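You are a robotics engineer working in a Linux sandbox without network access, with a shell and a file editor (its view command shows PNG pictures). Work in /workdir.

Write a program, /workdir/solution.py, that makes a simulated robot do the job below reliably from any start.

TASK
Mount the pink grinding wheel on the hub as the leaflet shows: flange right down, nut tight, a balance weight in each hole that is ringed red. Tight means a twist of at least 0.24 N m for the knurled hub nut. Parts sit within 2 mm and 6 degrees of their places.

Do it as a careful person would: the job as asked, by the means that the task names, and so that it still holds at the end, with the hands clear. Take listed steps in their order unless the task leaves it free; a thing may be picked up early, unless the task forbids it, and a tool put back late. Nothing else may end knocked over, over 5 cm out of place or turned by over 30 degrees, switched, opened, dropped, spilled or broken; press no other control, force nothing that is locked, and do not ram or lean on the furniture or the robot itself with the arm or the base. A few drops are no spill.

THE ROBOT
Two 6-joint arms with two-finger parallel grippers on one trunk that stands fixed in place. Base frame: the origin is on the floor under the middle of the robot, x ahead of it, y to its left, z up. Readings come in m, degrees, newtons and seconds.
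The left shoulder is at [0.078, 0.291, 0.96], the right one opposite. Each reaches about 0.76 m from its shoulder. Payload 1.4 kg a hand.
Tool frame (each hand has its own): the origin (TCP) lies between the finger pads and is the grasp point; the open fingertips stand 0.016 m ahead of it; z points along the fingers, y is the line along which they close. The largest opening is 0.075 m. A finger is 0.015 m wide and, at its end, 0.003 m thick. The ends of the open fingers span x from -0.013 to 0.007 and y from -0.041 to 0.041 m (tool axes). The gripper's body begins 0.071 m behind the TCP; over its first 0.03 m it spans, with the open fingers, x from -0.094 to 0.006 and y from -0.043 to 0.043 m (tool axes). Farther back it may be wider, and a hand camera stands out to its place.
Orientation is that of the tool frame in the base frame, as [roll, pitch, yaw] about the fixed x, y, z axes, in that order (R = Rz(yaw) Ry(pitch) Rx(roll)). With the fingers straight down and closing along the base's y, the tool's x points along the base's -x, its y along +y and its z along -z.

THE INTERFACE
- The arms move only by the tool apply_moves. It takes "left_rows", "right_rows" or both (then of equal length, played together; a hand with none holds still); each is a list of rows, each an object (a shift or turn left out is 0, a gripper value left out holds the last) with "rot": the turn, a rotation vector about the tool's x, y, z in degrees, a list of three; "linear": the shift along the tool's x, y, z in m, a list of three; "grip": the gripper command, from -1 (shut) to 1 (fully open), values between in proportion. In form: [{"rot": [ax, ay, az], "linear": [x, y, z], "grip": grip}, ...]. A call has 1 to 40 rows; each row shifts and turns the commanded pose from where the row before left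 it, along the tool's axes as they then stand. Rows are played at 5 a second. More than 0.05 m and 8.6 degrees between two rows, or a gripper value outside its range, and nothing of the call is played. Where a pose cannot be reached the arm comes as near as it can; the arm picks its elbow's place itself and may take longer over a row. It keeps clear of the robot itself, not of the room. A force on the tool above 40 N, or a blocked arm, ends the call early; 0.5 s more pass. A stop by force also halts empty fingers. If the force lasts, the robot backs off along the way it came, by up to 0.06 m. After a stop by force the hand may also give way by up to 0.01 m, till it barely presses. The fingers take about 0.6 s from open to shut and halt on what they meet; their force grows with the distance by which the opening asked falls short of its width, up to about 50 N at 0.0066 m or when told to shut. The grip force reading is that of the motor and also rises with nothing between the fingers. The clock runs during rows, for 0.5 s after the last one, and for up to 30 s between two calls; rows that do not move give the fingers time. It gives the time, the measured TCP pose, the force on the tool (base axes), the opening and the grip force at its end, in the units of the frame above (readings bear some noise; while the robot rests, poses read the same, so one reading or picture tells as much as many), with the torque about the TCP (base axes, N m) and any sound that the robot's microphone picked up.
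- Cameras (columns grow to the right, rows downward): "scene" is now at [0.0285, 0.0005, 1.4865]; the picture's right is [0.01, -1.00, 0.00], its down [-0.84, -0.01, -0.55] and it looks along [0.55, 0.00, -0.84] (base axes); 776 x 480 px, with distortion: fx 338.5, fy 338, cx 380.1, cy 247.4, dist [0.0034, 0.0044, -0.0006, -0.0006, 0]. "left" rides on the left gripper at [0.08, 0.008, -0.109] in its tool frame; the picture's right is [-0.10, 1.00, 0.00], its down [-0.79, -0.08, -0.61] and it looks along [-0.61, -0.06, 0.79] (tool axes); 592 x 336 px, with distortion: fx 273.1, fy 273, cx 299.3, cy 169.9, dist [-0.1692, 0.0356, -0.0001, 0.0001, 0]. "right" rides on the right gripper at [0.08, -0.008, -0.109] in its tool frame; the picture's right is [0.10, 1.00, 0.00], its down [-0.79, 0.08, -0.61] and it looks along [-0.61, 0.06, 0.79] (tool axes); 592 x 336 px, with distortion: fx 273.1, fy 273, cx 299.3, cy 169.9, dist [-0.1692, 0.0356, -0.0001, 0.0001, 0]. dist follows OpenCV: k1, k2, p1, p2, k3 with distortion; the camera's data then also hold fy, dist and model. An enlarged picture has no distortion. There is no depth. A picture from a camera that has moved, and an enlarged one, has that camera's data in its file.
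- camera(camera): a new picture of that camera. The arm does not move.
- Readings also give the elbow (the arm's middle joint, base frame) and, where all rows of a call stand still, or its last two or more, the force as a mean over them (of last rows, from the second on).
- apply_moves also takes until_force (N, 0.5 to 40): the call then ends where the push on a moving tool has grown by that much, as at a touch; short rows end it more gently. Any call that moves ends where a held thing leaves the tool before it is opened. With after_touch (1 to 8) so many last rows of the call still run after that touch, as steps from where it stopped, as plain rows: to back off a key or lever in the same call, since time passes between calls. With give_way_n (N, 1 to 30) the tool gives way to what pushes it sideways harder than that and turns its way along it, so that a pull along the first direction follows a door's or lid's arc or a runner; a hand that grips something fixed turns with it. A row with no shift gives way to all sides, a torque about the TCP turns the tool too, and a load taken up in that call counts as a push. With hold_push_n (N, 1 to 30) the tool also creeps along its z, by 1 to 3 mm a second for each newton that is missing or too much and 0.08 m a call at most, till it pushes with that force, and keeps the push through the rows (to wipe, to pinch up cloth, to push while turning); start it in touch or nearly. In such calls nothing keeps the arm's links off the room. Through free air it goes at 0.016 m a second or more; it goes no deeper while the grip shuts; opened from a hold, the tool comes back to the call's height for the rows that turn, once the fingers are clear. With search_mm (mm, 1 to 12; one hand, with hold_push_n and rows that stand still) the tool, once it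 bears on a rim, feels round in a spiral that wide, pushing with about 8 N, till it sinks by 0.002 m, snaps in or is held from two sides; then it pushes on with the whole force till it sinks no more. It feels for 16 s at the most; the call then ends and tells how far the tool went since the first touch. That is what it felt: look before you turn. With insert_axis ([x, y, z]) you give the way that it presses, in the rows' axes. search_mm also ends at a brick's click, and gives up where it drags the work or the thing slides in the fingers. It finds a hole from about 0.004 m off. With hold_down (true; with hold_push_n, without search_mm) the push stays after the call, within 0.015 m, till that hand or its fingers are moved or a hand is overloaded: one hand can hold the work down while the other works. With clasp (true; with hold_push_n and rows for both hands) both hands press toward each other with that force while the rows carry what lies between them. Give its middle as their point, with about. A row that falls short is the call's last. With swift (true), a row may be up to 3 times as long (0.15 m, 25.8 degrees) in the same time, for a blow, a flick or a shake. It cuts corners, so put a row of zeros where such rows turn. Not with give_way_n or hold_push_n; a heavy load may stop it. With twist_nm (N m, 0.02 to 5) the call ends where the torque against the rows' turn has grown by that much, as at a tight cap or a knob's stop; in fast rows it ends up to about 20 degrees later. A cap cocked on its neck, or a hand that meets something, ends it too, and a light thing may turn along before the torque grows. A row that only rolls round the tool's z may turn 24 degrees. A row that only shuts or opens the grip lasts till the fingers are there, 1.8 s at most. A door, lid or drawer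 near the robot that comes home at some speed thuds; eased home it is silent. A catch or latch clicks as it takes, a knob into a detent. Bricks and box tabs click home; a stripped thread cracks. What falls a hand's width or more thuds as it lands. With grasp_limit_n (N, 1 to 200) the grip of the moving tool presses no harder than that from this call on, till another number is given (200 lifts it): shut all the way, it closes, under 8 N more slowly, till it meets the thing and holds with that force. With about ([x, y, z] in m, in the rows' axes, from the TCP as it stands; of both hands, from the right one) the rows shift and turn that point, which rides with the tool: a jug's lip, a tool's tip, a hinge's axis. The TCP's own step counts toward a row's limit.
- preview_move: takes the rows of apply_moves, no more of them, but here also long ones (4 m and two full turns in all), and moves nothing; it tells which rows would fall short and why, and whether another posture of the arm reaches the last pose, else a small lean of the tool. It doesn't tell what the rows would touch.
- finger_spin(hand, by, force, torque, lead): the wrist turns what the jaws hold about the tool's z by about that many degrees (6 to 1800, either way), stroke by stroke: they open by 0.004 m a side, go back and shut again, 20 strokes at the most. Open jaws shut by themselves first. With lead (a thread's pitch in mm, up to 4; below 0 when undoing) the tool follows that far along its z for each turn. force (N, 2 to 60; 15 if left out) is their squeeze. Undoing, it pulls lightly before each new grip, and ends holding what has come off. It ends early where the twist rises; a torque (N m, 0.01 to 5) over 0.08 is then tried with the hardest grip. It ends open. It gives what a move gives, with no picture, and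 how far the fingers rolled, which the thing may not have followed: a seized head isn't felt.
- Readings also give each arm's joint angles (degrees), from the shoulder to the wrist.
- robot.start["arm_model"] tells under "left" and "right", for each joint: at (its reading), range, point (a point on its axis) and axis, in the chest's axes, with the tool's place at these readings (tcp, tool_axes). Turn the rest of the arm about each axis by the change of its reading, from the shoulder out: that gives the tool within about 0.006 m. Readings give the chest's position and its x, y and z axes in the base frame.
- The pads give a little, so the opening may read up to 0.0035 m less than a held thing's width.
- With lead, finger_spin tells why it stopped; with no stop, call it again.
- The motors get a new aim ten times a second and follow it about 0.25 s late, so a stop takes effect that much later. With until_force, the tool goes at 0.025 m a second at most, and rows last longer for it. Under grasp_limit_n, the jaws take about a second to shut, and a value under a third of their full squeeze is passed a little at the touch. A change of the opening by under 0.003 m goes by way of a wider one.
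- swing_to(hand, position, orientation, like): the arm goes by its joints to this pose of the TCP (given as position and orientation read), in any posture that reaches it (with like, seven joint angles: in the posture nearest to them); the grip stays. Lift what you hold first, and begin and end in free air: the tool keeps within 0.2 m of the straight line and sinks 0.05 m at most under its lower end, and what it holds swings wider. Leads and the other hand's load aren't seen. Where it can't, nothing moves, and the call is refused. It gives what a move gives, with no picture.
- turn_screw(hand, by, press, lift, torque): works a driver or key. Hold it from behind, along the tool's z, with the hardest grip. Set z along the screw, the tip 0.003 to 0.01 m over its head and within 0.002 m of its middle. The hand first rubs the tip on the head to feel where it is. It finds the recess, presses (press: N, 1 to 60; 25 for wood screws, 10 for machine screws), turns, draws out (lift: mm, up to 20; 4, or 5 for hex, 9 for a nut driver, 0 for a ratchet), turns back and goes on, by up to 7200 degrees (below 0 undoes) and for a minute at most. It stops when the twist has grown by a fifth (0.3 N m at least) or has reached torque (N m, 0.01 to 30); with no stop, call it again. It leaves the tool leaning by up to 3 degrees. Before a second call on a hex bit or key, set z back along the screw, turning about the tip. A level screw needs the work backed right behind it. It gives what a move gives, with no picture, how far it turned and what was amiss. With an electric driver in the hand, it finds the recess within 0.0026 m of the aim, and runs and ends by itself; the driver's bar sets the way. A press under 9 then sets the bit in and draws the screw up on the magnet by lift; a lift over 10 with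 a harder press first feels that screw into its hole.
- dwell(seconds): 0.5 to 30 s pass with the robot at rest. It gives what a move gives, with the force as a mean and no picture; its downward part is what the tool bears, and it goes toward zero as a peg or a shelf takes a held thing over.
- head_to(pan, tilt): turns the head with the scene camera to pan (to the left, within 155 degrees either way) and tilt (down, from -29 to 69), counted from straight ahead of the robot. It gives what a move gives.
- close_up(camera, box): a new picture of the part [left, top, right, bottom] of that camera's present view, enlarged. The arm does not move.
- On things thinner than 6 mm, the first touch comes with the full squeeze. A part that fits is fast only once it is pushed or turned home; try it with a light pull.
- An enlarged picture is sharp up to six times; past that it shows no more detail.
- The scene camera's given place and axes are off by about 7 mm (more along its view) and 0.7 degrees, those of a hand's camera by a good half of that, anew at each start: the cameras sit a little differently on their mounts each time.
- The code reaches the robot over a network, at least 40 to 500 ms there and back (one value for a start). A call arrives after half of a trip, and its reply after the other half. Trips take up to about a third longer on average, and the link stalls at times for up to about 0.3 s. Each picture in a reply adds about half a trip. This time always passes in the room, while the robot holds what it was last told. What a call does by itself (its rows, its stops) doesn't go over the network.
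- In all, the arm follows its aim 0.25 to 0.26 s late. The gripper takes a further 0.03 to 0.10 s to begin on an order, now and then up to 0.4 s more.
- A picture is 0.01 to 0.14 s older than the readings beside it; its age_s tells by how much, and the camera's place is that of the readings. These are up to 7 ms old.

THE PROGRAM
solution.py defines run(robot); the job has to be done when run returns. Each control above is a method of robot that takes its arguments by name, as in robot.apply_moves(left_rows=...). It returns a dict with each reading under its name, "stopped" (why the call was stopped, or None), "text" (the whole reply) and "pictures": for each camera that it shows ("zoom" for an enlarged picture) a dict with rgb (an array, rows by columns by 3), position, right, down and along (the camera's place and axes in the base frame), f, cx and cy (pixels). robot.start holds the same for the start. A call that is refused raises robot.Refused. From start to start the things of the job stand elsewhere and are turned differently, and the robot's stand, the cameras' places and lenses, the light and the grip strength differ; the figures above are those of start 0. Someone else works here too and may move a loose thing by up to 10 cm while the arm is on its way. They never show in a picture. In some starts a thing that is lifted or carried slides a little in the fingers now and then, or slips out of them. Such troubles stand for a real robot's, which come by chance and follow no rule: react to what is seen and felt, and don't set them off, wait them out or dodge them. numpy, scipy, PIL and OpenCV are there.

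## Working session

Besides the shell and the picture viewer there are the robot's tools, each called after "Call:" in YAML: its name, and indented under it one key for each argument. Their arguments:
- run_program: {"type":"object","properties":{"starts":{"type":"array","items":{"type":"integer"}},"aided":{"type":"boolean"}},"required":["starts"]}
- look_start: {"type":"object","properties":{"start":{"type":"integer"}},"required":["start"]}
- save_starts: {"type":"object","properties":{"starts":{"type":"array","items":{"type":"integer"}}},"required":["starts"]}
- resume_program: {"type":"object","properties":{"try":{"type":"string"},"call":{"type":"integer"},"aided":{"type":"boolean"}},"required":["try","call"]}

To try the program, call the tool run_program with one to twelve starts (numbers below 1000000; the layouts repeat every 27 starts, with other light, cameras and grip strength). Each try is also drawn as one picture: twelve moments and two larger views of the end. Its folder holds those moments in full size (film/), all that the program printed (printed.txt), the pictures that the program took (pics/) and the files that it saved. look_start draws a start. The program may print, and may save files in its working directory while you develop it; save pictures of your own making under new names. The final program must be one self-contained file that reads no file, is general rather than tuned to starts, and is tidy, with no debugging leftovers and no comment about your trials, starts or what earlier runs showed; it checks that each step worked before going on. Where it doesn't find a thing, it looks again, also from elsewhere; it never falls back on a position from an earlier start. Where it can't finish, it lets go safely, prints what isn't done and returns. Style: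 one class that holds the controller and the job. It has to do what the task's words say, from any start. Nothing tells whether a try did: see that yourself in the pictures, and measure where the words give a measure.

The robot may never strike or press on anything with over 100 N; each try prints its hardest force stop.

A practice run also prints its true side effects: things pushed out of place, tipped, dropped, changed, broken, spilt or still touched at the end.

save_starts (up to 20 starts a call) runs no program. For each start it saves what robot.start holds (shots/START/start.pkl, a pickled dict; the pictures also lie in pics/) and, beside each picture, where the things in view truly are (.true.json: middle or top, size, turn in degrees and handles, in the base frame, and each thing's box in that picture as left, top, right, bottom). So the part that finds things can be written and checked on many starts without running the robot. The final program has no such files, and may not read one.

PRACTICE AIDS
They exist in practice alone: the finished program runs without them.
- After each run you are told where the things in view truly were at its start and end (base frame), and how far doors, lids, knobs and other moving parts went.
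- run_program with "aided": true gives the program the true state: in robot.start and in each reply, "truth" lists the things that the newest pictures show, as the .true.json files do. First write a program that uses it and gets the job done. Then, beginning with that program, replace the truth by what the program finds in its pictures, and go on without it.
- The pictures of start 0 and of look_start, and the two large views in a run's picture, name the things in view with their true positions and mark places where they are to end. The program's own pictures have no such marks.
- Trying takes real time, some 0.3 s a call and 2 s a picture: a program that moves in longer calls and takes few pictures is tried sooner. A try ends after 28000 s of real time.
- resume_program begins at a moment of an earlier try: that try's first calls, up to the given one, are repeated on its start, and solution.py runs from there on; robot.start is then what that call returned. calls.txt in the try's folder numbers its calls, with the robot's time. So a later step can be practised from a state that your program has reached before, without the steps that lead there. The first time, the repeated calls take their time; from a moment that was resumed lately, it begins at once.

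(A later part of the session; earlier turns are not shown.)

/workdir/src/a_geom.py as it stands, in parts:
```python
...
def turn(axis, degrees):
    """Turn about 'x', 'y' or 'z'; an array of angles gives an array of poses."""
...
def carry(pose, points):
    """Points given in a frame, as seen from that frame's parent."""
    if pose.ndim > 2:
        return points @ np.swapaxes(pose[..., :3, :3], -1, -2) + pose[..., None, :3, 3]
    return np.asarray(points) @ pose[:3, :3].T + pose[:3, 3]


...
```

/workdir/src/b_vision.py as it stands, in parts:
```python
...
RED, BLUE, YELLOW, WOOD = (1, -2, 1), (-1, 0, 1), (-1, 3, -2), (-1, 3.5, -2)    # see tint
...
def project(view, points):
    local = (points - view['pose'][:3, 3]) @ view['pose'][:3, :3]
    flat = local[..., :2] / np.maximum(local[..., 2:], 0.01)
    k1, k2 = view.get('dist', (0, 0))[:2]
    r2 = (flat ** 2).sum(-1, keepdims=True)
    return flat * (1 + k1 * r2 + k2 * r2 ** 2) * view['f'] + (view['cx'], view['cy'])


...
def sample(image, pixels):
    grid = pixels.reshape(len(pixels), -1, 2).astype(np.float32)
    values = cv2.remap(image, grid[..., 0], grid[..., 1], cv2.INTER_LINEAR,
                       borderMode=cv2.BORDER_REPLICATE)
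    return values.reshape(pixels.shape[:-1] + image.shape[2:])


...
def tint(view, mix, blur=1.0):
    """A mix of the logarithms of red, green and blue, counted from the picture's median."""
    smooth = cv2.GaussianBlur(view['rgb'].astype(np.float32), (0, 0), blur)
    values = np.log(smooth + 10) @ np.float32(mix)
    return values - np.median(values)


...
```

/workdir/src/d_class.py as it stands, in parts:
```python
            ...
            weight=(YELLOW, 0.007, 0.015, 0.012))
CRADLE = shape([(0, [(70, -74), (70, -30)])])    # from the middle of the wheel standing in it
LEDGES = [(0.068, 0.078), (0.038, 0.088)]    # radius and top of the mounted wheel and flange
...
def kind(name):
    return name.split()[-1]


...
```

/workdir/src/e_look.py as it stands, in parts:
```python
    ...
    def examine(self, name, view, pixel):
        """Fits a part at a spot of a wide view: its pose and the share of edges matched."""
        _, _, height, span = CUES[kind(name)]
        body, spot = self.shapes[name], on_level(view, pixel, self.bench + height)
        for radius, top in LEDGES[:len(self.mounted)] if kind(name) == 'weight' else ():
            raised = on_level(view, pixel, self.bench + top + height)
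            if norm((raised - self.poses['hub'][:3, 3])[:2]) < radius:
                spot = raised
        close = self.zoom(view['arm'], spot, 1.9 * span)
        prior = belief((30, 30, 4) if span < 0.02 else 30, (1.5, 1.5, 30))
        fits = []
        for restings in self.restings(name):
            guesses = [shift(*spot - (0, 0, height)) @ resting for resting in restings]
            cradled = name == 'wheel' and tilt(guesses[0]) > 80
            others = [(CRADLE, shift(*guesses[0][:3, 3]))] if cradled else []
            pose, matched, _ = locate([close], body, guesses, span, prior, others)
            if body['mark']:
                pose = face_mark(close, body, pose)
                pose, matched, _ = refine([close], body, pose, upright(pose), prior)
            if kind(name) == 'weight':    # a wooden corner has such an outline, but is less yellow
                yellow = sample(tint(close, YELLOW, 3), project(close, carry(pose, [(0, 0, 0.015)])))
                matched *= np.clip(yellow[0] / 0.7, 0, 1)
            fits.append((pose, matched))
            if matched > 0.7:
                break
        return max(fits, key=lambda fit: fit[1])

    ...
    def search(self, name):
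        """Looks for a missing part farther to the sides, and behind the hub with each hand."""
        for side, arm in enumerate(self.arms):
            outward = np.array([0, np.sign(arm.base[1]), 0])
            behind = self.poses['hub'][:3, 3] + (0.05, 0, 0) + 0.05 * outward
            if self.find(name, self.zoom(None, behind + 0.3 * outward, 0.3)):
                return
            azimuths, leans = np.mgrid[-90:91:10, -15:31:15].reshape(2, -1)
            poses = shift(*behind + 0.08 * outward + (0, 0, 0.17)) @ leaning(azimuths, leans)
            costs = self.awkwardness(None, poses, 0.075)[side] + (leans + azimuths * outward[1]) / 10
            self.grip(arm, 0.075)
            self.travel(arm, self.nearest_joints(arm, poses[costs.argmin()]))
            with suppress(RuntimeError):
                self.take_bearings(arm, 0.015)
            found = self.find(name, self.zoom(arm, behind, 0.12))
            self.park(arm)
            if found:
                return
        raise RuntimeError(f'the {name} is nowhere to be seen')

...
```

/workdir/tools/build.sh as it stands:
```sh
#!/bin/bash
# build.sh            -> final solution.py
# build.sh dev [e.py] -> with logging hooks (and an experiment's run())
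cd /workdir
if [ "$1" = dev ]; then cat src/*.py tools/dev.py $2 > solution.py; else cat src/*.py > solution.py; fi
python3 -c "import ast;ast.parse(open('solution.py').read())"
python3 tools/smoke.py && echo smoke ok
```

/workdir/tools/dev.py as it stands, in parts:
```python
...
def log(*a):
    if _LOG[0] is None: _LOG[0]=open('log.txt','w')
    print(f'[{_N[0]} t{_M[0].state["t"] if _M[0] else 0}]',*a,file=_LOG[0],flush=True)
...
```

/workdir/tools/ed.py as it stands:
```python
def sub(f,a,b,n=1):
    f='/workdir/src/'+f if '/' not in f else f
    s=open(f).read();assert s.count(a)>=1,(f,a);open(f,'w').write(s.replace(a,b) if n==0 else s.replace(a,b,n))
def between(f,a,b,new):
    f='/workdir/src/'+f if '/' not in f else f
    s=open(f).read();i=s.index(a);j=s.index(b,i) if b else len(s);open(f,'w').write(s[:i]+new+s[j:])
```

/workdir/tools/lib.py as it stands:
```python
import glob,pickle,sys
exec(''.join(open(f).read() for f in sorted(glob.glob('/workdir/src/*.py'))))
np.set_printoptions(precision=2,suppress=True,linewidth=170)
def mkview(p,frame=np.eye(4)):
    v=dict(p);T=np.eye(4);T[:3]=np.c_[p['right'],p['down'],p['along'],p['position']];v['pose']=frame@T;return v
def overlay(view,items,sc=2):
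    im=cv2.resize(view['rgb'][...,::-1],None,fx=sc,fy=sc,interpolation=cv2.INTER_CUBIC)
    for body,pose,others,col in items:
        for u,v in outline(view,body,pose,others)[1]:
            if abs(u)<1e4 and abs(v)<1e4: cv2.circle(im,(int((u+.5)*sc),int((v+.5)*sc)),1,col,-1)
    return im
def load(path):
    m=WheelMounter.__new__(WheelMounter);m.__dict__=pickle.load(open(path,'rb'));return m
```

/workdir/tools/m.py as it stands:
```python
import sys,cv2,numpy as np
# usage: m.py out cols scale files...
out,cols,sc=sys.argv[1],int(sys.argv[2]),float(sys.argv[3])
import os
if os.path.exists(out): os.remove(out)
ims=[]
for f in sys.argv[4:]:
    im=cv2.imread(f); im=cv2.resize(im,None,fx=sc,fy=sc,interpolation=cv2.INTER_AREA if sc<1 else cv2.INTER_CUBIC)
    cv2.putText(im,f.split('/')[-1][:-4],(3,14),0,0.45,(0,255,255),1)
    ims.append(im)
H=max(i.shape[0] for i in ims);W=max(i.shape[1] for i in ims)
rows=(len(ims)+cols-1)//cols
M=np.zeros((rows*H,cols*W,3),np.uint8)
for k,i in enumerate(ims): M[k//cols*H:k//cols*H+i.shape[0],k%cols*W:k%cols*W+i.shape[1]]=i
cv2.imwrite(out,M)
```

```bash
cd /workdir; grep -v " tap " runs/061_start69/log.txt | tail -32 | cut -c1-140; python3 tools/m.py /tmp/m.png 2 0.8 runs/061_start69/wide*.jpg
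```

```text
[160 t235.7]   fit wheel q 0.76 d [10.5 15.2 47.9  0.3 63.1 -0.4] at [205.  360.8 817.2] tilt 75.1
[161 t235.7]   fit flange q 0.80 d [-28.8  10.4   0.6   0.8  -0.3  24.5] at [572.7 132.9 749.1] tilt 0.8
[162 t235.7]   fit nut q 0.81 d [-4.8  0.9  1.4  0.3  0.6  0.7] at [355.3 111.6 749.9] tilt 0.7
[163 t235.7]   fit weight q 0.79 d [ 2.1  0.2 -0.2  1.  -0.2  0. ] at [357.2  62.3 748.3] tilt 1.0
[164 t235.7]   fit weight q 0.75 d [ 2.3 -0.4 -1.5  0.8 -0.3 -0.2] at [446.6 -70.6 747. ] tilt 0.8
[164 t235.7] PLAN wheel 14.2 left lean 90 [ 56. -14. 150.  48.  21. -29.] [-54.  59. 129. -84. -80.  76.] [450.12 158.28 824.51]
[164 t235.7] PICK ['left', 'wheel', 'wheel', 0.02]
[165 t252.8]   grip (0.075,) 0.075 0.1
[166 t252.8] TEXT apply_moves ["left hand out of reach, approached as far as the arm can: row 9 (row 9: the arm would meet the robot's body;
[166 t255.3]   STOPPED at [ 85.5 -19.7 132.6  76.2  11.9   6.8] F [1.8, 3.3, 1.5] rows 13 [[-22.9, 141.8, 73.9], [-22.9, 141.8, 73.9], [-22.
[167 t256.1]   RESYNC at [ 85.7 -19.7 132.6  76.   12.2   6.9] cmd [ 85.5 -19.7 132.3  76.3  11.9   6.8] F [1.4, 0.1, 0.4]
[168 t256.1] TEXT apply_moves ["left hand out of reach, approached as far as the arm can: row 2 (row 2: the arm would meet the robot's body;
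[168 t257.2]   STOPPED at [ 85.9 -19.9 132.7  75.8  12.1   6.8] F [1.0, 2.3, 1.2] rows 8 [[-22.9, 141.8, 73.9], [-22.9, 141.8, 73.9], [-22.0
[169 t258.0]   RESYNC at [ 86.1 -20.  132.7  75.9  12.2   6.8] cmd [ 86.  -20.  132.4  75.9  12.1   6.8] F [-0.5, 1.2, -0.2]
[169 t258.0] PROBLEM the left arm was out of reach
[171 t258.0]   fit flange q 0.80 d [-28.8  10.4   0.6   0.7  -0.3  24.5] at [572.7 132.9 749.2] tilt 0.8
[171 t258.0] FIND flange None True [-0. -0.  0.  0. -0.  0.]
[172 t259.7]   grip (0.075,) 0.075 0.1
[173 t266.0]     follow l 1 [-9. 42. 64. 72.  0. 83.] err [-0.45  1.   -1.91 -0.01  0.11 -0.22] bias [ 0.2 -0.2 -0.   0.1 -0.   0.1] lag [0.
[174 t266.0]   fit hub q 0.79 d [-8.   0.2 -1.  -0.4  0.4  0. ] at [442.1 159.5 747.5] tilt 0.7
[176 t266.0]   fit flange q 0.80 d [ 12.  -28.2   0.6   0.9  -0.2  23.7] at [573.  131.7 749.1] tilt 0.9
[176 t266.0] FIND flange left True [ 0.2 -1.2  0.   0.1  0.1 -0.8]
[177 t272.4]     follow l 1 [50. -5. 85. 80. -0.  0.] err [ 0.44 -0.15  0.25  0.5  -0.5   0.35] bias [ 0.1 -0.2 -0.1 -0.   0.1  0. ] lag [0.
[180 t273.2]   fit flange q 0.82 d [-28.6  10.2   0.2   0.7  -0.4  24.5] at [573.  133.1 748.8] tilt 0.8
[180 t273.2] FIND flange None True [ 0.2  0.1 -0.4 -0.  -0.1  0. ]
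[181 t274.9]   grip (0.075,) 0.0749 0.1
[182 t280.8]     follow r 1 [ 35.  48.  55.  48. -10. -11.] err [ 0.44 -0.34  0.84 -0.11 -0.22 -0.42] bias [-0.2 -0.4  0.2 -0.2  0.1  0.1] l
[183 t280.8]   fit hub q 0.73 d [-0.3  0.3 -0.2  0.1 -0.3 -0. ] at [449.8 159.7 748.3] tilt 0.9
[185 t280.8]   fit flange q 0.71 d [ 13.4 -28.8  -0.    1.4  -0.7  24.5] at [573.3 133.5 748.5] tilt 1.6
[185 t280.8] FIND flange right True [ 0.6  0.5 -0.6  0.7 -0.3  0. ]
[186 t287.4]     follow r 1 [-50.  -5.  86.  79.   1.   1.] err [ 0.1  -0.34  0.73 -0.59  0.62  0.68] bias [-0.3 -0.3  0.  -0.1 -0.  -0.1] l
[187 t288.2] PROBLEM the flange is nowhere to be seen
```

View /tmp/m.png

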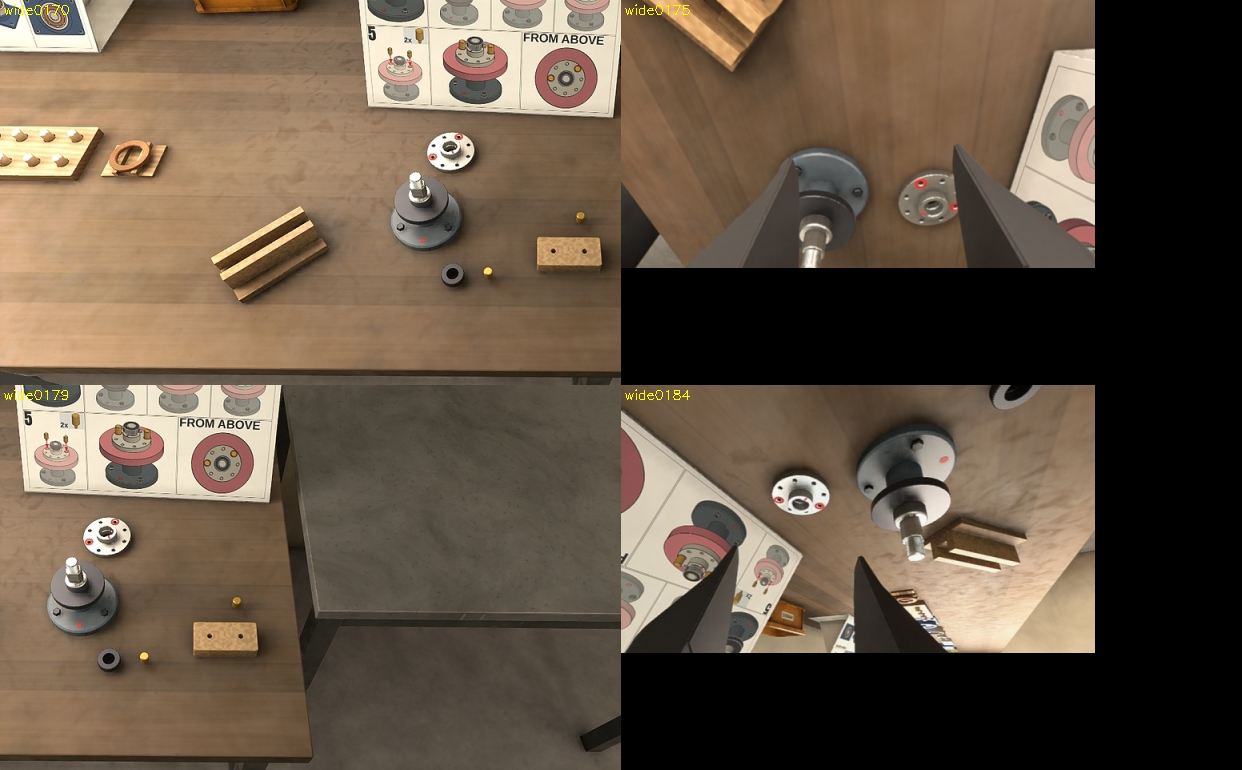

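```bash
cd /workdir; grep -v " tap \|fit [fn]\|fit weight" runs/061_start69/log.txt | head -44 | cut -c1-200; sed -n '120,135p' runs/061_start69/calls.txt | tr '\n' ';'; echo; sed -n '120,135p' runs/055_start69/calls.txt | tr '\n' ';'; ls runs/061_start69/film; python3 tools/m.py /tmp/m.png 3 0.55 runs/061_start69/film/0[4-9]*
```

```text
[126 t182.7] RESUMED /workdir/data/cp/s69_126.pkl 0.521999999999993
[127 t184.0]   grip (0.056,) 0.0555 0.0
[128 t188.5]     follow l 1 [-20.  23.  90.  47.   9.  25.] err [-0.45 -0.55  0.67  0.21 -0.05 -0.32] bias [ 0.3 -0.1  0.1 -0.2  0.1  0.2] lag [0.5 1.8 1.1 1.6 1.  0.8]
[129 t188.5]   fit wheel q 0.25 d [  3.3  -6.1 -44.3   0.5  -1.6   0.2] at [453.3 152.7 786.7] tilt 12.6
[129 t188.5] PROBLEM the wheel is not where it was
[129 t188.5] SURVEY []
[130 t193.4]     follow l 1 [50. -5. 86. 79.  0.  0.] err [ 0.09  0.    0.66 -0.66  0.12  0.42] bias [ 0.2 -0.1 -0.1 -0.1  0.1  0.1] lag [0.5 1.8 1.2 1.8 1.  0.9]
[136 t196.2]   fit wheel q 0.24 d [ -4.   -2.3 -43.3   8.7  -3.6   0.3] at [446.2 155.9 802.8] tilt 10.2
[136 t196.2] INSPECT wheel q 0.21 aside 0.2 height -23.8 tilt 12.7 yaw 0.3
[137 t196.2]   fit wheel q 0.27 d [  7.6  17.2 -58.1  -0.3   0.4  53.7] at [530.7 144.6 764.4] tilt 90.5
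[137 t196.2]   fit wheel q 0.25 d [46.8  3.5 -6.   5.2 -2.   1.2] at [569.8 130.8 750.5] tilt 5.5
[137 t196.2]   fit wheel q 0.23 d [  42.6   -0.    -0.1   88.6    4.4 -150.8] at [565.6 127.3 769.2] tilt 72.9
[138 t196.2]   fit wheel q 0.23 d [31.1 -7.3 35.6  0.6 -0.6 95.6] at [359.8  94.8 858.1] tilt 89.3
[138 t196.2]   fit wheel q 0.10 d [13.4  3.5 26.4  0.8 -0.6  0.4] at [342.1 105.6 782.9] tilt 1.0
[138 t196.2]   fit wheel q 0.17 d [27.6 15.9 58.5 -3.8 47.7  8.5] at [356.3 118.  827.8] tilt 59.8
[139 t196.2]   fit wheel q 0.09 d [ 16.4 -29.7  -5.   -0.   -0.9  -0.3] at [210.9 311.3 817.6] tilt 89.1
[139 t196.2]   fit wheel q 0.06 d [-31.1  27.9  11.3   0.2  -0.2   0.1] at [163.4 368.9 767.8] tilt 0.3
[139 t196.2]   fit wheel q 0.26 d [-13.4 -54.5 127.1   0.4  60.   -0.7] at [181.1 286.5 896.5] tilt 72.0
[140 t196.2]   fit wheel q 0.11 d [13.7 -5.   2.9 -0.  -0.5 -0.5] at [208.2 281.3 825.5] tilt 89.5
[140 t196.2]   fit wheel q 0.04 d [-30.5 -37.9   5.2   0.1  -0.1   0. ] at [164.  248.4 761.7] tilt 0.2
[140 t196.2]   fit wheel q 0.24 d [-13.7   2.6 128.5   0.5  59.9  -0.9] at [180.8 288.9 897.8] tilt 71.9
[141 t196.2]   fit wheel q 0.10 d [  8.4  30.  -11.6  -1.7   0.1 168.9] at [202.9 226.9 810.9] tilt 91.1
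[141 t196.2]   fit wheel q 0.04 d [-31.   29.3   6.9   0.2   0.    0.1] at [163.5 226.2 763.4] tilt 0.2
[141 t196.2]   fit wheel q 0.24 d [-30.2 -21.1 188.2   0.6  60.3  -1. ] at [164.3 175.8 957.5] tilt 72.3
[147 t196.2]   fit wheel q 0.13 d [ 25.   -7.7 -37.7  -0.   -0.4  -0.2] at [219.5 450.9 784.8] tilt 89.6
[147 t196.2]   fit wheel q 0.10 d [-27.8   2.1  -2.1  -0.5  -0.    1. ] at [166.7 460.8 754.4] tilt 0.5
[147 t196.2]   fit wheel q 0.76 d [ 2.7  8.2 80.3  0.3 63.  -0.4] at [197.3 466.9 849.6] tilt 75.0
[147 t196.2] PLAN wheel 14.0 left lean 90 [ 63. -24. 144.  44.  10. -27.] [-54.  59. 129. -84. -80.  76.] [450.12 158.28 824.51]
[147 t196.2] PICK ['left', 'wheel', 'wheel', 0.02]
[148 t226.7]   grip (0.075,) 0.075 0.1
[149 t229.6]     follow l 1 [ 96. -29. 133.  68.  16.   6.] err [-0.03  0.01 -0.2  -0.28 -0.19 -0.22] bias [ 0.2 -0.1 -0.  -0.   0.1  0.1] lag [0.5 1.8 1.2 1.7 1.  1. ]
[150 t229.6]   fit wheel q 0.16 d [-22.  -23.8   9.8   0.1  -3.2  -0.5] at [175.2 443.1 859.4] tilt 71.8
[150 t229.6] PROBLEM the wheel is not where it was
[150 t229.6] SURVEY []
[151 t232.8]     follow l 1 [51. -5. 86. 80.  1.  0.] err [ 0.71 -0.17  0.82 -0.46  0.51  0.39] bias [ 0.1 -0.  -0.2  0.1  0.   0. ] lag [0.7 1.8 1.4 1.8 1.2 1. ]
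[157 t235.7]   fit wheel q 0.25 d [-14.5  -7.  -26.8   9.3  -1.3   0.1] at [435.7 151.3 819.3] tilt 10.3
[157 t235.7] INSPECT wheel q 0.18 aside 1.1 height -25.6 tilt 14.1 yaw 0.2
[158 t235.7]   fit wheel q 0.26 d [ -7.2  11.8 -33.9   0.2  -0.4  49.4] at [515.9 139.1 788.6] tilt 89.5
[158 t235.7]   fit wheel q 0.23 d [42.2  2.6 -0.3  4.1 -2.2 -2. ] at [565.3 129.9 756.2] tilt 4.7
[158 t235.7]   fit wheel q 0.25 d [ 42.    2.2 -13.   -3.   -2.5 -97.5] at [565.1 129.5 756.4] tilt 8.6
[159 t235.7]   fit wheel q 0.23 d [43.  -4.  15.1  0.7 -0.7 95.1] at [371.7  98.  837.6] tilt 89.1
[159 t235.7]   fit wheel q 0.10 d [ 34.6 -45.4  38.1   0.3  -0.9  -0.1] at [363.3  56.6 794.6] tilt 0.9
[159 t235.7]   fit wheel q 0.17 d [31.9 15.8 50.7 -3.7 47.6  8.4] at [360.6 117.8 820. ] tilt 59.7
[160 t235.7]   fit wheel q 0.11 d [ 17.5 -33.3  -8.7   0.   -1.    0.4] at [212.  312.3 813.8] tilt 89.0
120 180.4 s camera;121 180.6 s close_up;122 180.8 s close_up;123 181.4 s close_up;124 181.9 s close_up;125 182.2 s close_up;126 182.7 s close_up;127 184.0 s apply_moves;128 188.5 s apply_moves;129 188.7 s close_up;130 193.4 s apply_moves;131 194.2 s swing_to;132 195.1 s swing_to;133 196.2 s head_to;134 196.3 s camera;135 196.6 s close_up;
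120 180.6 s camera;121 180.8 s close_up;122 181.1 s close_up;123 181.6 s close_up;124 182.1 s close_up;125 182.5 s close_up;126 182.9 s close_up;127 184.4 s apply_moves;128 188.9 s apply_moves;129 189.1 s close_up;130 191.2 s apply_moves;131 193.2 s apply_moves;132 193.4 s close_up;133 196.1 s apply_moves;134 196.2 s close_up;135 198.3 s apply_moves;00_85s.png
01_98s.png
02_111s.png
03_118s.png
04_135s.png
05_153s.png
06_177s.png
07_196s.png
08_227s.png
09_236s.png
10_266s.png
11_288s.png
```

View /tmp/m.png

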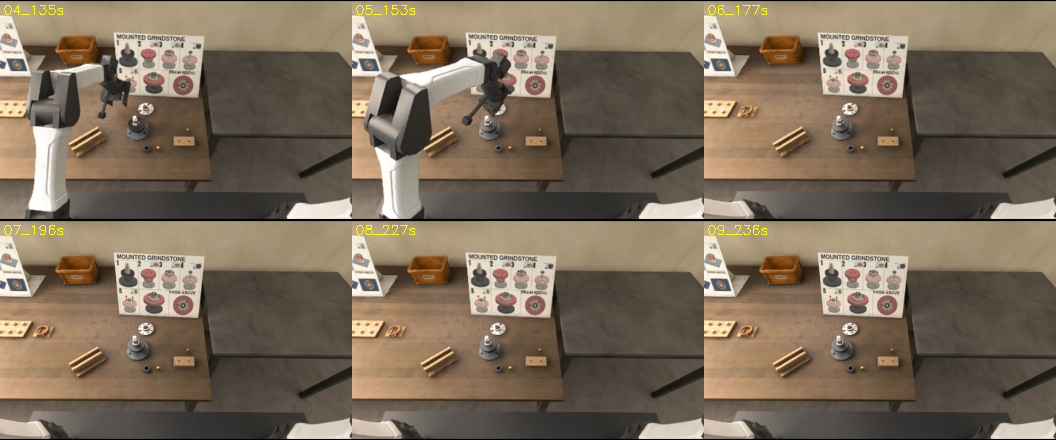

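```bash
cd /workdir; cat > /tmp/a.py <<'E'
exec(open('/workdir/tools/lib.py').read())
sys.path.insert(0,'/workdir/tools');from lay import layout
o=[]
for s in range(27):
    st=pickle.load(open(f'shots/{s}/start.pkl','rb'));v=mkview(st['pictures']['scene'])
import json,re
for d in sorted(glob.glob('runs/05[04]_start*')):
    f=sorted(glob.glob(d+'/cp*_wheel.pkl'))
    if not f: continue
    m=load(f[0]);P=m.poses['wheel']
    n=int(re.search(r'\[(\d+) t[\d.]+\] +fit wheel q 0.[6-9]',open(d+'/log.txt').read()).group(1))
    j=json.load(open(d+'/pics/%03d_zoom.json'%(n+1)));j['rgb']=cv2.imread(d+'/pics/%03d_zoom.png'%(n+1))[...,::-1]
    v=dict(j,pose=m.scene['pose'])
    ring=carry(turn('z',np.arange(0,360,45)),[(.052,0,0)])[:,0]
    print(d[-2:],np.sort(sample(tint(v,RED,3),project(v,carry(P,ring)))).round(2))
E
python3 /tmp/a.py
```

```text
54 [-0.04  0.28  0.37  0.38  0.39  0.39  0.39  0.4 ]
55 [0.11 0.21 0.28 0.3  0.33 0.36 0.39 0.39]
56 [0.03 0.17 0.35 0.39 0.39 0.4  0.4  0.41]
57 [0.14 0.26 0.35 0.38 0.4  0.4  0.41 0.42]
58 [-0.04  0.32  0.35  0.37  0.39  0.39  0.4   0.4 ]
59 [-0.05  0.31  0.32  0.32  0.33  0.33  0.34  0.35]
60 [-0.01  0.35  0.36  0.37  0.38  0.39  0.4   0.4 ]
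61 [-0.04  0.36  0.36  0.37  0.37  0.37  0.37  0.38]
62 [0.01 0.2  0.33 0.34 0.35 0.36 0.38 0.38]
63 [0.05 0.13 0.28 0.35 0.36 0.36 0.38 0.39]
64 [-0.06  0.23  0.24  0.34  0.36  0.37  0.38  0.39]
65 [-0.04  0.34  0.35  0.35  0.35  0.35  0.37  0.38]
66 [-0.02  0.28  0.37  0.38  0.38  0.39  0.39  0.41]
67 [0.15 0.24 0.3  0.37 0.37 0.37 0.39 0.41]
68 [0.1  0.11 0.36 0.36 0.37 0.39 0.39 0.43]
69 [-0.    0.31  0.37  0.38  0.38  0.39  0.39  0.4 ]
70 [-0.05  0.25  0.33  0.34  0.36  0.37  0.38  0.38]
71 [-0.02  0.29  0.35  0.37  0.38  0.38  0.39  0.39]
72 [-0.06  0.35  0.35  0.35  0.35  0.36  0.37  0.38]
73 [0.   0.27 0.35 0.37 0.37 0.38 0.38 0.4 ]
74 [0.04 0.16 0.36 0.37 0.37 0.41 0.41 0.43]
75 [0.   0.17 0.33 0.38 0.39 0.4  0.41 0.41]
76 [-0.04  0.36  0.36  0.38  0.38  0.39  0.41  0.41]
82 [0.16 0.2  0.21 0.31 0.33 0.33 0.38 0.41]
```

```bash
cd /workdir; cat > /tmp/ed1.py <<'E'
exec(open('tools/ed.py').read())
between('e_look.py',"            if kind(name) == 'weight':    # a wooden","            fits.append","""            if kind(name) in PROOFS:
                colour, points, strength = PROOFS[kind(name)]
                shown = sample(tint(close, colour, 3), project(close, carry(pose, points)))
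                matched *= np.clip(np.median(shown) / strength, 0, 1)
""")
sub('d_class.py',"CRADLE = shape","""# Colour that tells a part from things of like outline, where on it that shows, and how strongly.
PROOFS = dict(wheel=(RED, [(0.05, 0, 0), (0, 0.05, 0), (-0.05, 0, 0), (0, -0.05, 0)], 0.2),
              weight=(YELLOW, [(0, 0, 0.015)], 0.7))
CRADLE = shape""")
sub('e_look.py',"-15:31:15","10:41:15")
E
python3 /tmp/ed1.py; tools/build.sh dev; cp -r src backup/src_062
```

```text
smoke ok
```

Call:
run_program:
  starts: [77,78,79,80,81,83,84,85,86,87,88,89]

```text
start 77: the program ran to its end; ended at 897 s after 514 calls; force stops 0; side effects: none; picture: runs/062_start77/film.png
truly, at the start (base frame, m): pink grinding wheel middle [0.419, 0.337, 0.814], turned -73.0 degrees; wheel flange middle [0.574, 0.03, 0.751], turned 23.0 degrees; balance weight middle [0.347, 0.013, 0.751], turned 155.0 degrees; balance weight middle [0.448, -0.102, 0.751], turned -112.0 degrees; knurled hub nut middle [0.299, 0.194, 0.748], turned 128.0 degrees; wheel cradle middle [0.419, 0.337, 0.762], turned -73.0 degrees; small beech block middle [0.392, -0.06, 0.751], turned -90.0 degrees
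truly, at the end (base frame, m): pink grinding wheel middle [0.452, 0.15, 0.81], turned -65.0 degrees; wheel flange middle [0.452, 0.15, 0.829], turned -90.0 degrees; balance weight middle [0.474, 0.129, 0.832], turned 125.0 degrees; balance weight middle [0.452, 0.181, 0.832], turned -155.0 degrees; knurled hub nut middle [0.452, 0.15, 0.848], turned 109.0 degrees; wheel cradle middle [0.419, 0.338, 0.762], turned -73.0 degrees
While mounting the wheel: the wheel slipped out of the fingers.
While mounting the nut: the nut is not where it was.
Done: wheel, flange, nut and both weights are mounted.

start 78: the program ran to its end; ended at 1030 s after 693 calls; force stops 0; side effects: none; picture: runs/062_start78/film.png
truly, at the start (base frame, m): pink grinding wheel middle [0.482, 0.25, 0.814], turned -128.0 degrees; wheel flange middle [0.61, -0.052, 0.751], turned 63.0 degrees; balance weight middle [0.394, -0.102, 0.751], turned -173.0 degrees; balance weight middle [0.431, -0.206, 0.751], turned 54.0 degrees; knurled hub nut middle [0.437, -0.024, 0.748], turned -134.0 degrees; small beech block middle [0.492, -0.11, 0.751], turned -90.0 degrees; wheel cradle middle [0.482, 0.25, 0.762], turned -128.0 degrees
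truly, at the end (base frame, m): pink grinding wheel middle [0.552, 0.1, 0.81], turned -149.0 degrees; wheel flange middle [0.552, 0.1, 0.829], turned -90.0 degrees; balance weight middle [0.552, 0.131, 0.832], turned 156.0 degrees; balance weight middle [0.574, 0.078, 0.832], turned 100.0 degrees; knurled hub nut middle [0.552, 0.1, 0.848], turned -130.0 degrees
While mounting the nut: the nut is not where it was.
Done: wheel, flange, nut and both weights are mounted.

start 79: the program ran to its end; ended at 945 s after 489 calls; force stops 0; side effects: none; picture: runs/062_start79/film.png
truly, at the start (base frame, m): pink grinding wheel middle [0.519, 0.188, 0.814], turned -109.0 degrees; wheel flange middle [0.601, -0.052, 0.751], turned -85.0 degrees; balance weight middle [0.382, -0.121, 0.751], turned 51.0 degrees; balance weight middle [0.501, -0.189, 0.751], turned 75.0 degrees; knurled hub nut middle [0.447, -0.056, 0.748], turned -43.0 degrees; small beech block middle [0.442, -0.16, 0.751], turned -90.0 degrees; wheel cradle middle [0.519, 0.188, 0.762], turned -109.0 degrees
truly, at the end (base frame, m): pink grinding wheel middle [0.502, 0.05, 0.81], turned -143.0 degrees; wheel flange middle [0.502, 0.05, 0.829], turned -90.0 degrees; balance weight middle [0.502, 0.081, 0.832], turned 18.0 degrees; balance weight middle [0.524, 0.029, 0.832], turned 97.0 degrees; knurled hub nut middle [0.502, 0.05, 0.848], turned -73.0 degrees
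Done: wheel, flange, nut and both weights are mounted.

start 80: the program ran to its end; ended at 886 s after 524 calls; force stops 0; side effects: none; picture: runs/062_start80/film.png
truly, at the start (base frame, m): pink grinding wheel middle [0.412, 0.234, 0.814], turned -100.0 degrees; wheel flange middle [0.606, -0.024, 0.751], turned -9.0 degrees; balance weight middle [0.456, -0.044, 0.751], turned 53.0 degrees; balance weight middle [0.404, -0.109, 0.751], turned -25.0 degrees; knurled hub nut middle [0.421, 0.035, 0.748], turned 109.0 degrees; wheel cradle middle [0.412, 0.234, 0.762], turned -100.0 degrees; small beech block middle [0.492, -0.11, 0.751], turned -90.0 degrees
truly, at the end (base frame, m): pink grinding wheel middle [0.552, 0.1, 0.81], turned 134.0 degrees; wheel flange middle [0.552, 0.1, 0.829], turned -90.0 degrees; balance weight middle [0.552, 0.131, 0.832], turned 9.0 degrees; balance weight middle [0.574, 0.079, 0.832], turned 7.0 degrees; knurled hub nut middle [0.552, 0.1, 0.848], turned 72.0 degrees
While mounting the flange: the flange is not where it was.
Done: wheel, flange, nut and both weights are mounted.

start 81: the program ran to its end; ended at 1018 s after 648 calls; force stops 0; side effects: none; picture: runs/062_start81/film.png
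truly, at the start (base frame, m): pink grinding wheel middle [0.454, 0.209, 0.814], turned -65.0 degrees; wheel flange middle [0.591, -0.06, 0.751], turned 71.0 degrees; balance weight middle [0.373, -0.084, 0.751], turned -16.0 degrees; balance weight middle [0.503, -0.178, 0.751], turned -109.0 degrees; knurled hub nut middle [0.41, 0.051, 0.748], turned -154.0 degrees; wheel cradle middle [0.454, 0.209, 0.762], turned -65.0 degrees; small beech block middle [0.442, -0.16, 0.751], turned -90.0 degrees
truly, at the end (base frame, m): pink grinding wheel middle [0.502, 0.05, 0.81], turned -66.0 degrees; wheel flange middle [0.502, 0.05, 0.829], turned -86.0 degrees; balance weight middle [0.5, 0.08, 0.832], turned -44.0 degrees; balance weight middle [0.525, 0.03, 0.832], turned -89.0 degrees; knurled hub nut middle [0.502, 0.05, 0.848], turned -171.0 degrees
Done: wheel, flange, nut and both weights are mounted.

start 83: the program ran to its end; ended at 1195 s after 726 calls; force stops 0; side effects: none; picture: runs/062_start83/film.png
truly, at the start (base frame, m): pink grinding wheel middle [0.46, 0.215, 0.814], turned -103.0 degrees; wheel flange middle [0.678, 0.025, 0.751], turned -43.0 degrees; balance weight middle [0.444, -0.148, 0.751], turned 89.0 degrees; balance weight middle [0.562, -0.193, 0.751], turned 48.0 degrees; knurled hub nut middle [0.441, -0.007, 0.748], turned 57.0 degrees; wheel cradle middle [0.46, 0.215, 0.762], turned -103.0 degrees; small beech block middle [0.492, -0.11, 0.751], turned -90.0 degrees
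truly, at the end (base frame, m): pink grinding wheel middle [0.552, 0.1, 0.81], turned 137.0 degrees; wheel flange middle [0.552, 0.1, 0.829], turned -89.0 degrees; balance weight middle [0.551, 0.13, 0.832], turned 36.0 degrees; balance weight middle [0.574, 0.079, 0.832], turned 93.0 degrees; knurled hub nut middle [0.552, 0.1, 0.848], turned 69.0 degrees
Done: wheel, flange, nut and both weights are mounted.

start 84: the program ran to its end; ended at 942 s after 585 calls; force stops 0; side effects: none; picture: runs/062_start84/film.png
truly, at the start (base frame, m): pink grinding wheel middle [0.438, 0.369, 0.814], turned -112.0 degrees; wheel flange middle [0.492, -0.018, 0.751], turned -120.0 degrees; balance weight middle [0.405, 0.004, 0.751], turned 131.0 degrees; balance weight middle [0.475, -0.126, 0.751], turned 36.0 degrees; knurled hub nut middle [0.267, 0.153, 0.748], turned -83.0 degrees; wheel cradle middle [0.438, 0.369, 0.762], turned -112.0 degrees; small beech block middle [0.392, -0.06, 0.751], turned -90.0 degrees; leaflet middle [0.669, 0.239, 0.873], turned -91.0 degrees
truly, at the end (base frame, m): pink grinding wheel middle [0.452, 0.15, 0.81], turned 122.0 degrees; wheel flange middle [0.452, 0.15, 0.829], turned -90.0 degrees; balance weight middle [0.474, 0.129, 0.832], turned -13.0 degrees; balance weight middle [0.452, 0.181, 0.832], turned -3.0 degrees; knurled hub nut middle [0.452, 0.15, 0.848], turned -73.0 degrees; wheel cradle middle [0.439, 0.369, 0.762], turned -112.0 degrees
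Done: wheel, flange, nut and both weights are mounted.

start 85: the program ran to its end; ended at 988 s after 657 calls; force stops 23, the hardest at 40 N; side effects: none; picture: runs/062_start85/film.png
truly, at the start (base frame, m): pink grinding wheel middle [0.414, 0.164, 0.814], turned -63.0 degrees; wheel flange middle [0.55, -0.066, 0.751], turned -21.0 degrees; balance weight middle [0.386, -0.036, 0.751], turned 40.0 degrees; balance weight middle [0.376, -0.179, 0.751], turned -165.0 degrees; knurled hub nut middle [0.362, 0.021, 0.748], turned -31.0 degrees; small beech block middle [0.442, -0.16, 0.751], turned -90.0 degrees; wheel cradle middle [0.414, 0.164, 0.762], turned -63.0 degrees
truly, at the end (base frame, m): pink grinding wheel middle [0.502, 0.05, 0.81], turned -68.0 degrees; wheel flange middle [0.502, 0.05, 0.829], turned -90.0 degrees; balance weight middle [0.502, 0.081, 0.832], turned 1.0 degrees; balance weight middle [0.524, 0.029, 0.832], turned 66.0 degrees; knurled hub nut middle [0.502, 0.05, 0.848], turned -48.0 degrees; small beech block middle [0.442, -0.16, 0.751], turned -90.0 degrees; leaflet middle [0.731, 0.01, 0.873], turned -86.0 degrees; wheel cradle middle [0.415, 0.164, 0.762], turned -62.0 degrees
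While mounting the first weight: the first weight is not where it was.
While mounting the second weight: the right arm was stopped in row 12 (right hand): the force on the tool passed its limit at 40 N (the readings are from after the stop); the commanded pose is now the measured one.
While mounting the second weight: the right arm was stopped in row 9 (right hand): the force on the tool passed its limit at 40 N (the readings are from after the stop); the commanded pose is now the measured one.
While mounting the second weight: the right arm was stopped in row 14 (right hand): the force on the tool passed its limit at 40 N (the readings are from after the stop); the commanded pose is now the measured one.
While mounting the second weight: the right arm was stopped in row 11 (right hand): the force on the tool passed its limit at 40 N (the readings are from after the stop); the commanded pose is now the measured one.
While mounting the second weight: the right arm was stopped in row 7 (right hand): the force on the tool passed its limit at 40 N (the readings are from after the stop); the commanded pose is now the measured one.
While mounting the second weight: the right arm was stopped in row 11 (right hand): the force on the tool passed its limit at 40 N (the readings are from after the stop); the commanded pose is now the measured one.
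While mounting the second weight: the right arm was stopped in row 11 (right hand): the force on the tool passed its limit at 40 N (the readings are from after the stop); the commanded pose is now the measured one.
While mounting the second weight: the right arm was stopped in row 10 (right hand): the force on the tool passed its limit at 40 N (the readings are from after the stop); the commanded pose is now the measured one.
While mounting the second weight: the right arm was stopped in row 13 (right hand): the force on the tool passed its limit at 40 N (the readings are from after the stop); the commanded pose is now the measured one.
While mounting the second weight: the right arm was stopped in row 11 (right hand): the force on the tool passed its limit at 40 N (the readings are from after the stop); the commanded pose is now the measured one.
Not mounted: second weight

start 86: the program ran to its end; ended at 905 s after 542 calls; force stops 0; side effects: none; picture: runs/062_start86/film.png
truly, at the start (base frame, m): pink grinding wheel middle [0.606, 0.159, 0.814], turned -73.0 degrees; wheel flange middle [0.539, -0.114, 0.751], turned -28.0 degrees; balance weight middle [0.371, -0.088, 0.751], turned 144.0 degrees; balance weight middle [0.373, -0.127, 0.751], turned -151.0 degrees; knurled hub nut middle [0.44, -0.014, 0.748], turned -127.0 degrees; small beech block middle [0.442, -0.16, 0.751], turned -90.0 degrees; wheel cradle middle [0.606, 0.159, 0.762], turned -73.0 degrees
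truly, at the end (base frame, m): pink grinding wheel middle [0.502, 0.05, 0.81], turned -25.0 degrees; wheel flange middle [0.502, 0.05, 0.829], turned -89.0 degrees; balance weight middle [0.501, 0.081, 0.832], turned 112.0 degrees; balance weight middle [0.524, 0.029, 0.832], turned -121.0 degrees; knurled hub nut middle [0.502, 0.05, 0.848], turned -179.0 degrees
While mounting the flange: the flange is not where it was.
Done: wheel, flange, nut and both weights are mounted.

start 87: the program ran to its end; ended at 1590 s after 1179 calls; force stops 0; side effects: none; picture: runs/062_start87/film.png
truly, at the start (base frame, m): pink grinding wheel middle [0.538, 0.259, 0.814], turned -76.0 degrees; wheel flange middle [0.597, -0.054, 0.751], turned -71.0 degrees; balance weight middle [0.434, -0.084, 0.751], turned -133.0 degrees; balance weight middle [0.518, -0.189, 0.751], turned -72.0 degrees; knurled hub nut middle [0.375, 0.043, 0.748], turned -162.0 degrees; small beech block middle [0.442, -0.16, 0.751], turned -90.0 degrees; wheel cradle middle [0.538, 0.259, 0.762], turned -76.0 degrees
truly, at the end (base frame, m): pink grinding wheel middle [0.502, 0.05, 0.81], turned 69.0 degrees; wheel flange middle [0.502, 0.05, 0.829], turned -89.0 degrees; balance weight middle [0.502, 0.081, 0.832], turned -156.0 degrees; balance weight middle [0.524, 0.029, 0.832], turned -123.0 degrees; knurled hub nut middle [0.502, 0.05, 0.848], turned 123.0 degrees
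While mounting the second weight: the second weight does not go on.
While mounting the second weight: the second weight does not go on.
Done: wheel, flange, nut and both weights are mounted.

start 88: the program ran to its end; ended at 1213 s after 830 calls; force stops 0; side effects: none; picture: runs/062_start88/film.png
truly, at the start (base frame, m): pink grinding wheel middle [0.488, 0.24, 0.814], turned -64.0 degrees; wheel flange middle [0.579, -0.084, 0.751], turned -170.0 degrees; balance weight middle [0.385, -0.164, 0.751], turned 35.0 degrees; balance weight middle [0.457, -0.226, 0.751], turned 114.0 degrees; knurled hub nut middle [0.439, 0.123, 0.748], turned -27.0 degrees; wheel cradle middle [0.488, 0.24, 0.762], turned -64.0 degrees; bronze cage cover middle [0.602, 0.525, 0.757], turned -90.0 degrees; ribbed beech block middle [0.602, 0.525, 0.747], turned -90.0 degrees; steel roller middle [0.588, 0.624, 0.761], turned -90.0 degrees; small beech block middle [0.442, -0.16, 0.751], turned -90.0 degrees
truly, at the end (base frame, m): pink grinding wheel middle [0.502, 0.05, 0.81], turned -64.0 degrees; wheel flange middle [0.502, 0.05, 0.829], turned -91.0 degrees; balance weight middle [0.503, 0.081, 0.832], turned -10.0 degrees; balance weight middle [0.523, 0.028, 0.832], turned 93.0 degrees; knurled hub nut middle [0.502, 0.05, 0.848], turned -52.0 degrees
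Done: wheel, flange, nut and both weights are mounted.

start 89: the program ran to its end; ended at 1017 s after 780 calls; force stops 4, the hardest at 40 N; side effects: none; picture: runs/062_start89/film.png
truly, at the start (base frame, m): pink grinding wheel middle [0.508, 0.186, 0.814], turned -109.0 degrees; wheel flange middle [0.615, -0.057, 0.751], turned 117.0 degrees; balance weight middle [0.415, -0.136, 0.751], turned -158.0 degrees; balance weight middle [0.518, -0.234, 0.751], turned 179.0 degrees; knurled hub nut middle [0.475, -0.122, 0.748], turned 109.0 degrees; small beech block middle [0.442, -0.21, 0.751], turned -90.0 degrees; wheel cradle middle [0.508, 0.186, 0.762], turned -109.0 degrees
truly, at the end (base frame, m): pink grinding wheel middle [0.502, 0.0, 0.81], turned -152.0 degrees; wheel flange middle [0.599, -0.209, 0.751], turned 126.0 degrees; balance weight middle [0.415, -0.136, 0.751], turned -158.0 degrees; balance weight middle [0.518, -0.234, 0.751], turned 179.0 degrees; knurled hub nut middle [0.475, -0.122, 0.748], turned 109.0 degrees
While mounting the flange: the flange is not where it was.
While mounting the flange: the left hand does not get into place.
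While mounting the flange: the left hand does not get into place.
While mounting the flange: the left arm was stopped in row 23 (left hand): the arm was blocked (hand on something outside); the commanded pose is now the measured one.
While mounting the flange: the left arm was stopped in row 24 (left hand): the arm was blocked (hand on something outside); the commanded pose is now the measured one.
While mounting the flange: the left arm was stopped in row 24 (left hand): the arm was blocked (hand on something outside); the commanded pose is now the measured one.
While mounting the flange: the left arm was stopped in row 23 (left hand): the arm was blocked (hand on something outside); the commanded pose is now the measured one.
While mounting the flange: the flange is not where it was.
Not mounted: flange, nut, first weight, second weight
```

```bash
cd /workdir; python3 tools/sm.py 062 85 87 89 | cut -c1-260 | awk '!/the right arm was stopped/ || ++n<2'
```

```text
== 062_start85 <wh .16 -3.5 -21.1> 
  #35 wh l90 c6.0: s1 | s19 d s11 d W R <wh .81 -0.1 0.2> 
  #108 fl r25 c1.5: s1 s7 | (#158 'stopped in row 7 (right hand): the arm was blocked; the commanded pose ) s42 d s8 d W W R <fl .84 -0.1 0.9> 
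  #207 nu l20 c1.3: s1 s5 | s20 d W R <fl .77 -0.1 1.0> <nu .77 0.0 9.9> 
  #266 screw: s8 21x ..0.15 0.2 0.26 0.42 0.48 <fl .82 0.2 0.8> <nu .79 -0.0 0.8> 
  #439 fi l25 c2.1: 
  #442 !! the first weight is not where it was <fl .86 0.2 0.8> <fi .26 -0.6 -1.0> 
  #452 fi l25 c2.0: s1 s5 | s32 d R <fl .83 0.2 0.7> <fi .76 0.5 0.4> 
  #519 se r40 c13.5: s1 s7 | s47 d W (#595 'stopped in row 25 (right hand): the force on the tool passed its limit ) W R (#603 'stopped in row 7 (right hand): the force on the tool passed its limit a) (#605 'stopped in row 12 (right hand): the force on the too
  #606 !! the right arm was stopped in row 12 (right hand): the force on the tool passed its limit at 40 N (the readings are from after the stop); the commanded pose is now the measured one (#608 'stopped in row 7 (right hand): the force on the tool passed its
== 062_start87 <wh .17 -2.7 -22.5> 
  #35 wh l90 c2.9: s1 | s11 d s19 d W R <wh .83 0.1 0.3> 
  #109 fl r35 c1.9: s5 s9 | s14 d s5 d W W W W W R <fl .56 0.1 18.9> s1 s7 W <fl .75 -0.0 0.1> 
  #215 nu l20 c2.9: s1 s5 | s14 d R <fl .66 -0.1 0.1> <nu .79 0.2 10.0> 
  #265 screw: s11 25x ..0.23 0.26 0.38 0.48 0.57 <fl .70 0.4 0.3> <nu .82 0.1 0.7> 
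  #430 fi l25 c2.2: s1 s7 | s17 d W R <fl .71 0.4 0.3> <fi .74 0.4 0.6> 
  #487 se r45 c9.1: s1 s9 | s14 d W s26 d W s47 d W s47 d W s17 d W | s14 d W s20 d W s5 d W s29 d W s26 d W 
  #828 !! the second weight does not go on |DOWN W W R <fl .74 0.4 0.3> <se .13 1.2 -1.5> 
  #845 se r45 c9.0: s1 s5 | s11 d W s11 d W s17 d W s11 d W s47 d W | s20 d W s26 d W s14 d W s14 d W s8 d W 
  #1116 !! the second weight does not go on |DOWN W W R <fl .76 0.4 0.3> <se .26 2.9 -2.0> 
  #1133 se r50 c20.0: s1 s3 | s11 d W R <fl .70 0.4 0.3> <se .80 0.2 0.2>
== 062_start89 <wh .16 -5.5 -18.2> 
  #35 wh r90 c2.4: s2 | s15 d s19 d W R <wh .81 0.0 4.7> s1 s5 W <wh .84 0.0 0.1> 
  #135 fl r40 c15.3: 
  #138 !! the flange is not where it was <fl .29 -0.0 -8.1> 
  #166 fl l45 c207.1: s3 
  #215 !! the left hand does not get into place <fl .29 0.6 -8.2> 
  #246 fl l45 c215.6: (#248 'stopped in row 24 (left hand): the force on the tool passed its limit a) s1 
  #295 !! the left hand does not get into place <fl .30 -0.1 -8.2> 
  #326 fl l45 c200.7: (#328 'stopped in row 24 (left hand): the force on the tool passed its limit a) s40 (#384 'stopped in row 10 (left hand): the arm was blocked (hand on something o) (#386 'stopped in row 23 (left hand): the arm was blocked (hand on somethi
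  #387 !! the left arm was stopped in row 23 (left hand): the arm was blocked (hand on something outside); the commanded pose is now the measured one <fl .33 -0.1 -8.6> 
  #418 fl l45 c207.4: s40 (#470 'stopped in row 9 (left hand): the arm was blocked (hand on something ou) (#472 'stopped in row 24 (left hand): the arm was blocked (hand on something o) 
  #473 !! the left arm was stopped in row 24 (left hand): the arm was blocked (hand on something outside); the commanded pose is now the measured one <fl .30 -0.1 -8.1> 
  #504 fl l45 c201.7: (#506 'stopped in row 24 (left hand): the force on the tool passed its limit a) s40 (#552 'stopped in row 9 (left hand): the force on the tool passed its limit at) (#562 'stopped in row 10 (left hand): the arm was blocked (hand on somethi
  #565 !! the left arm was stopped in row 24 (left hand): the arm was blocked (hand on something outside); the commanded pose is now the measured one <fl .29 0.6 -8.2> 
  #596 fl l45 c201.3: s40 (#646 'stopped in row 9 (left hand): the arm was blocked (hand on something ou) (#648 'stopped in row 23 (left hand): the arm was blocked (hand on something o) 
  #649 !! the left arm was stopped in row 23 (left hand): the arm was blocked (hand on something outside); the commanded pose is now the measured one <fl .31 0.1 -8.2> 
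  #680 fl l45 c216.9: s40 
  #731 !! the flange is not where it was <fl .32 -0.3 -8.2> 
  #744 fl r50 c30.3: s3 s3 |DOWN W W W R <fl .33 -0.1 -8.6>
```

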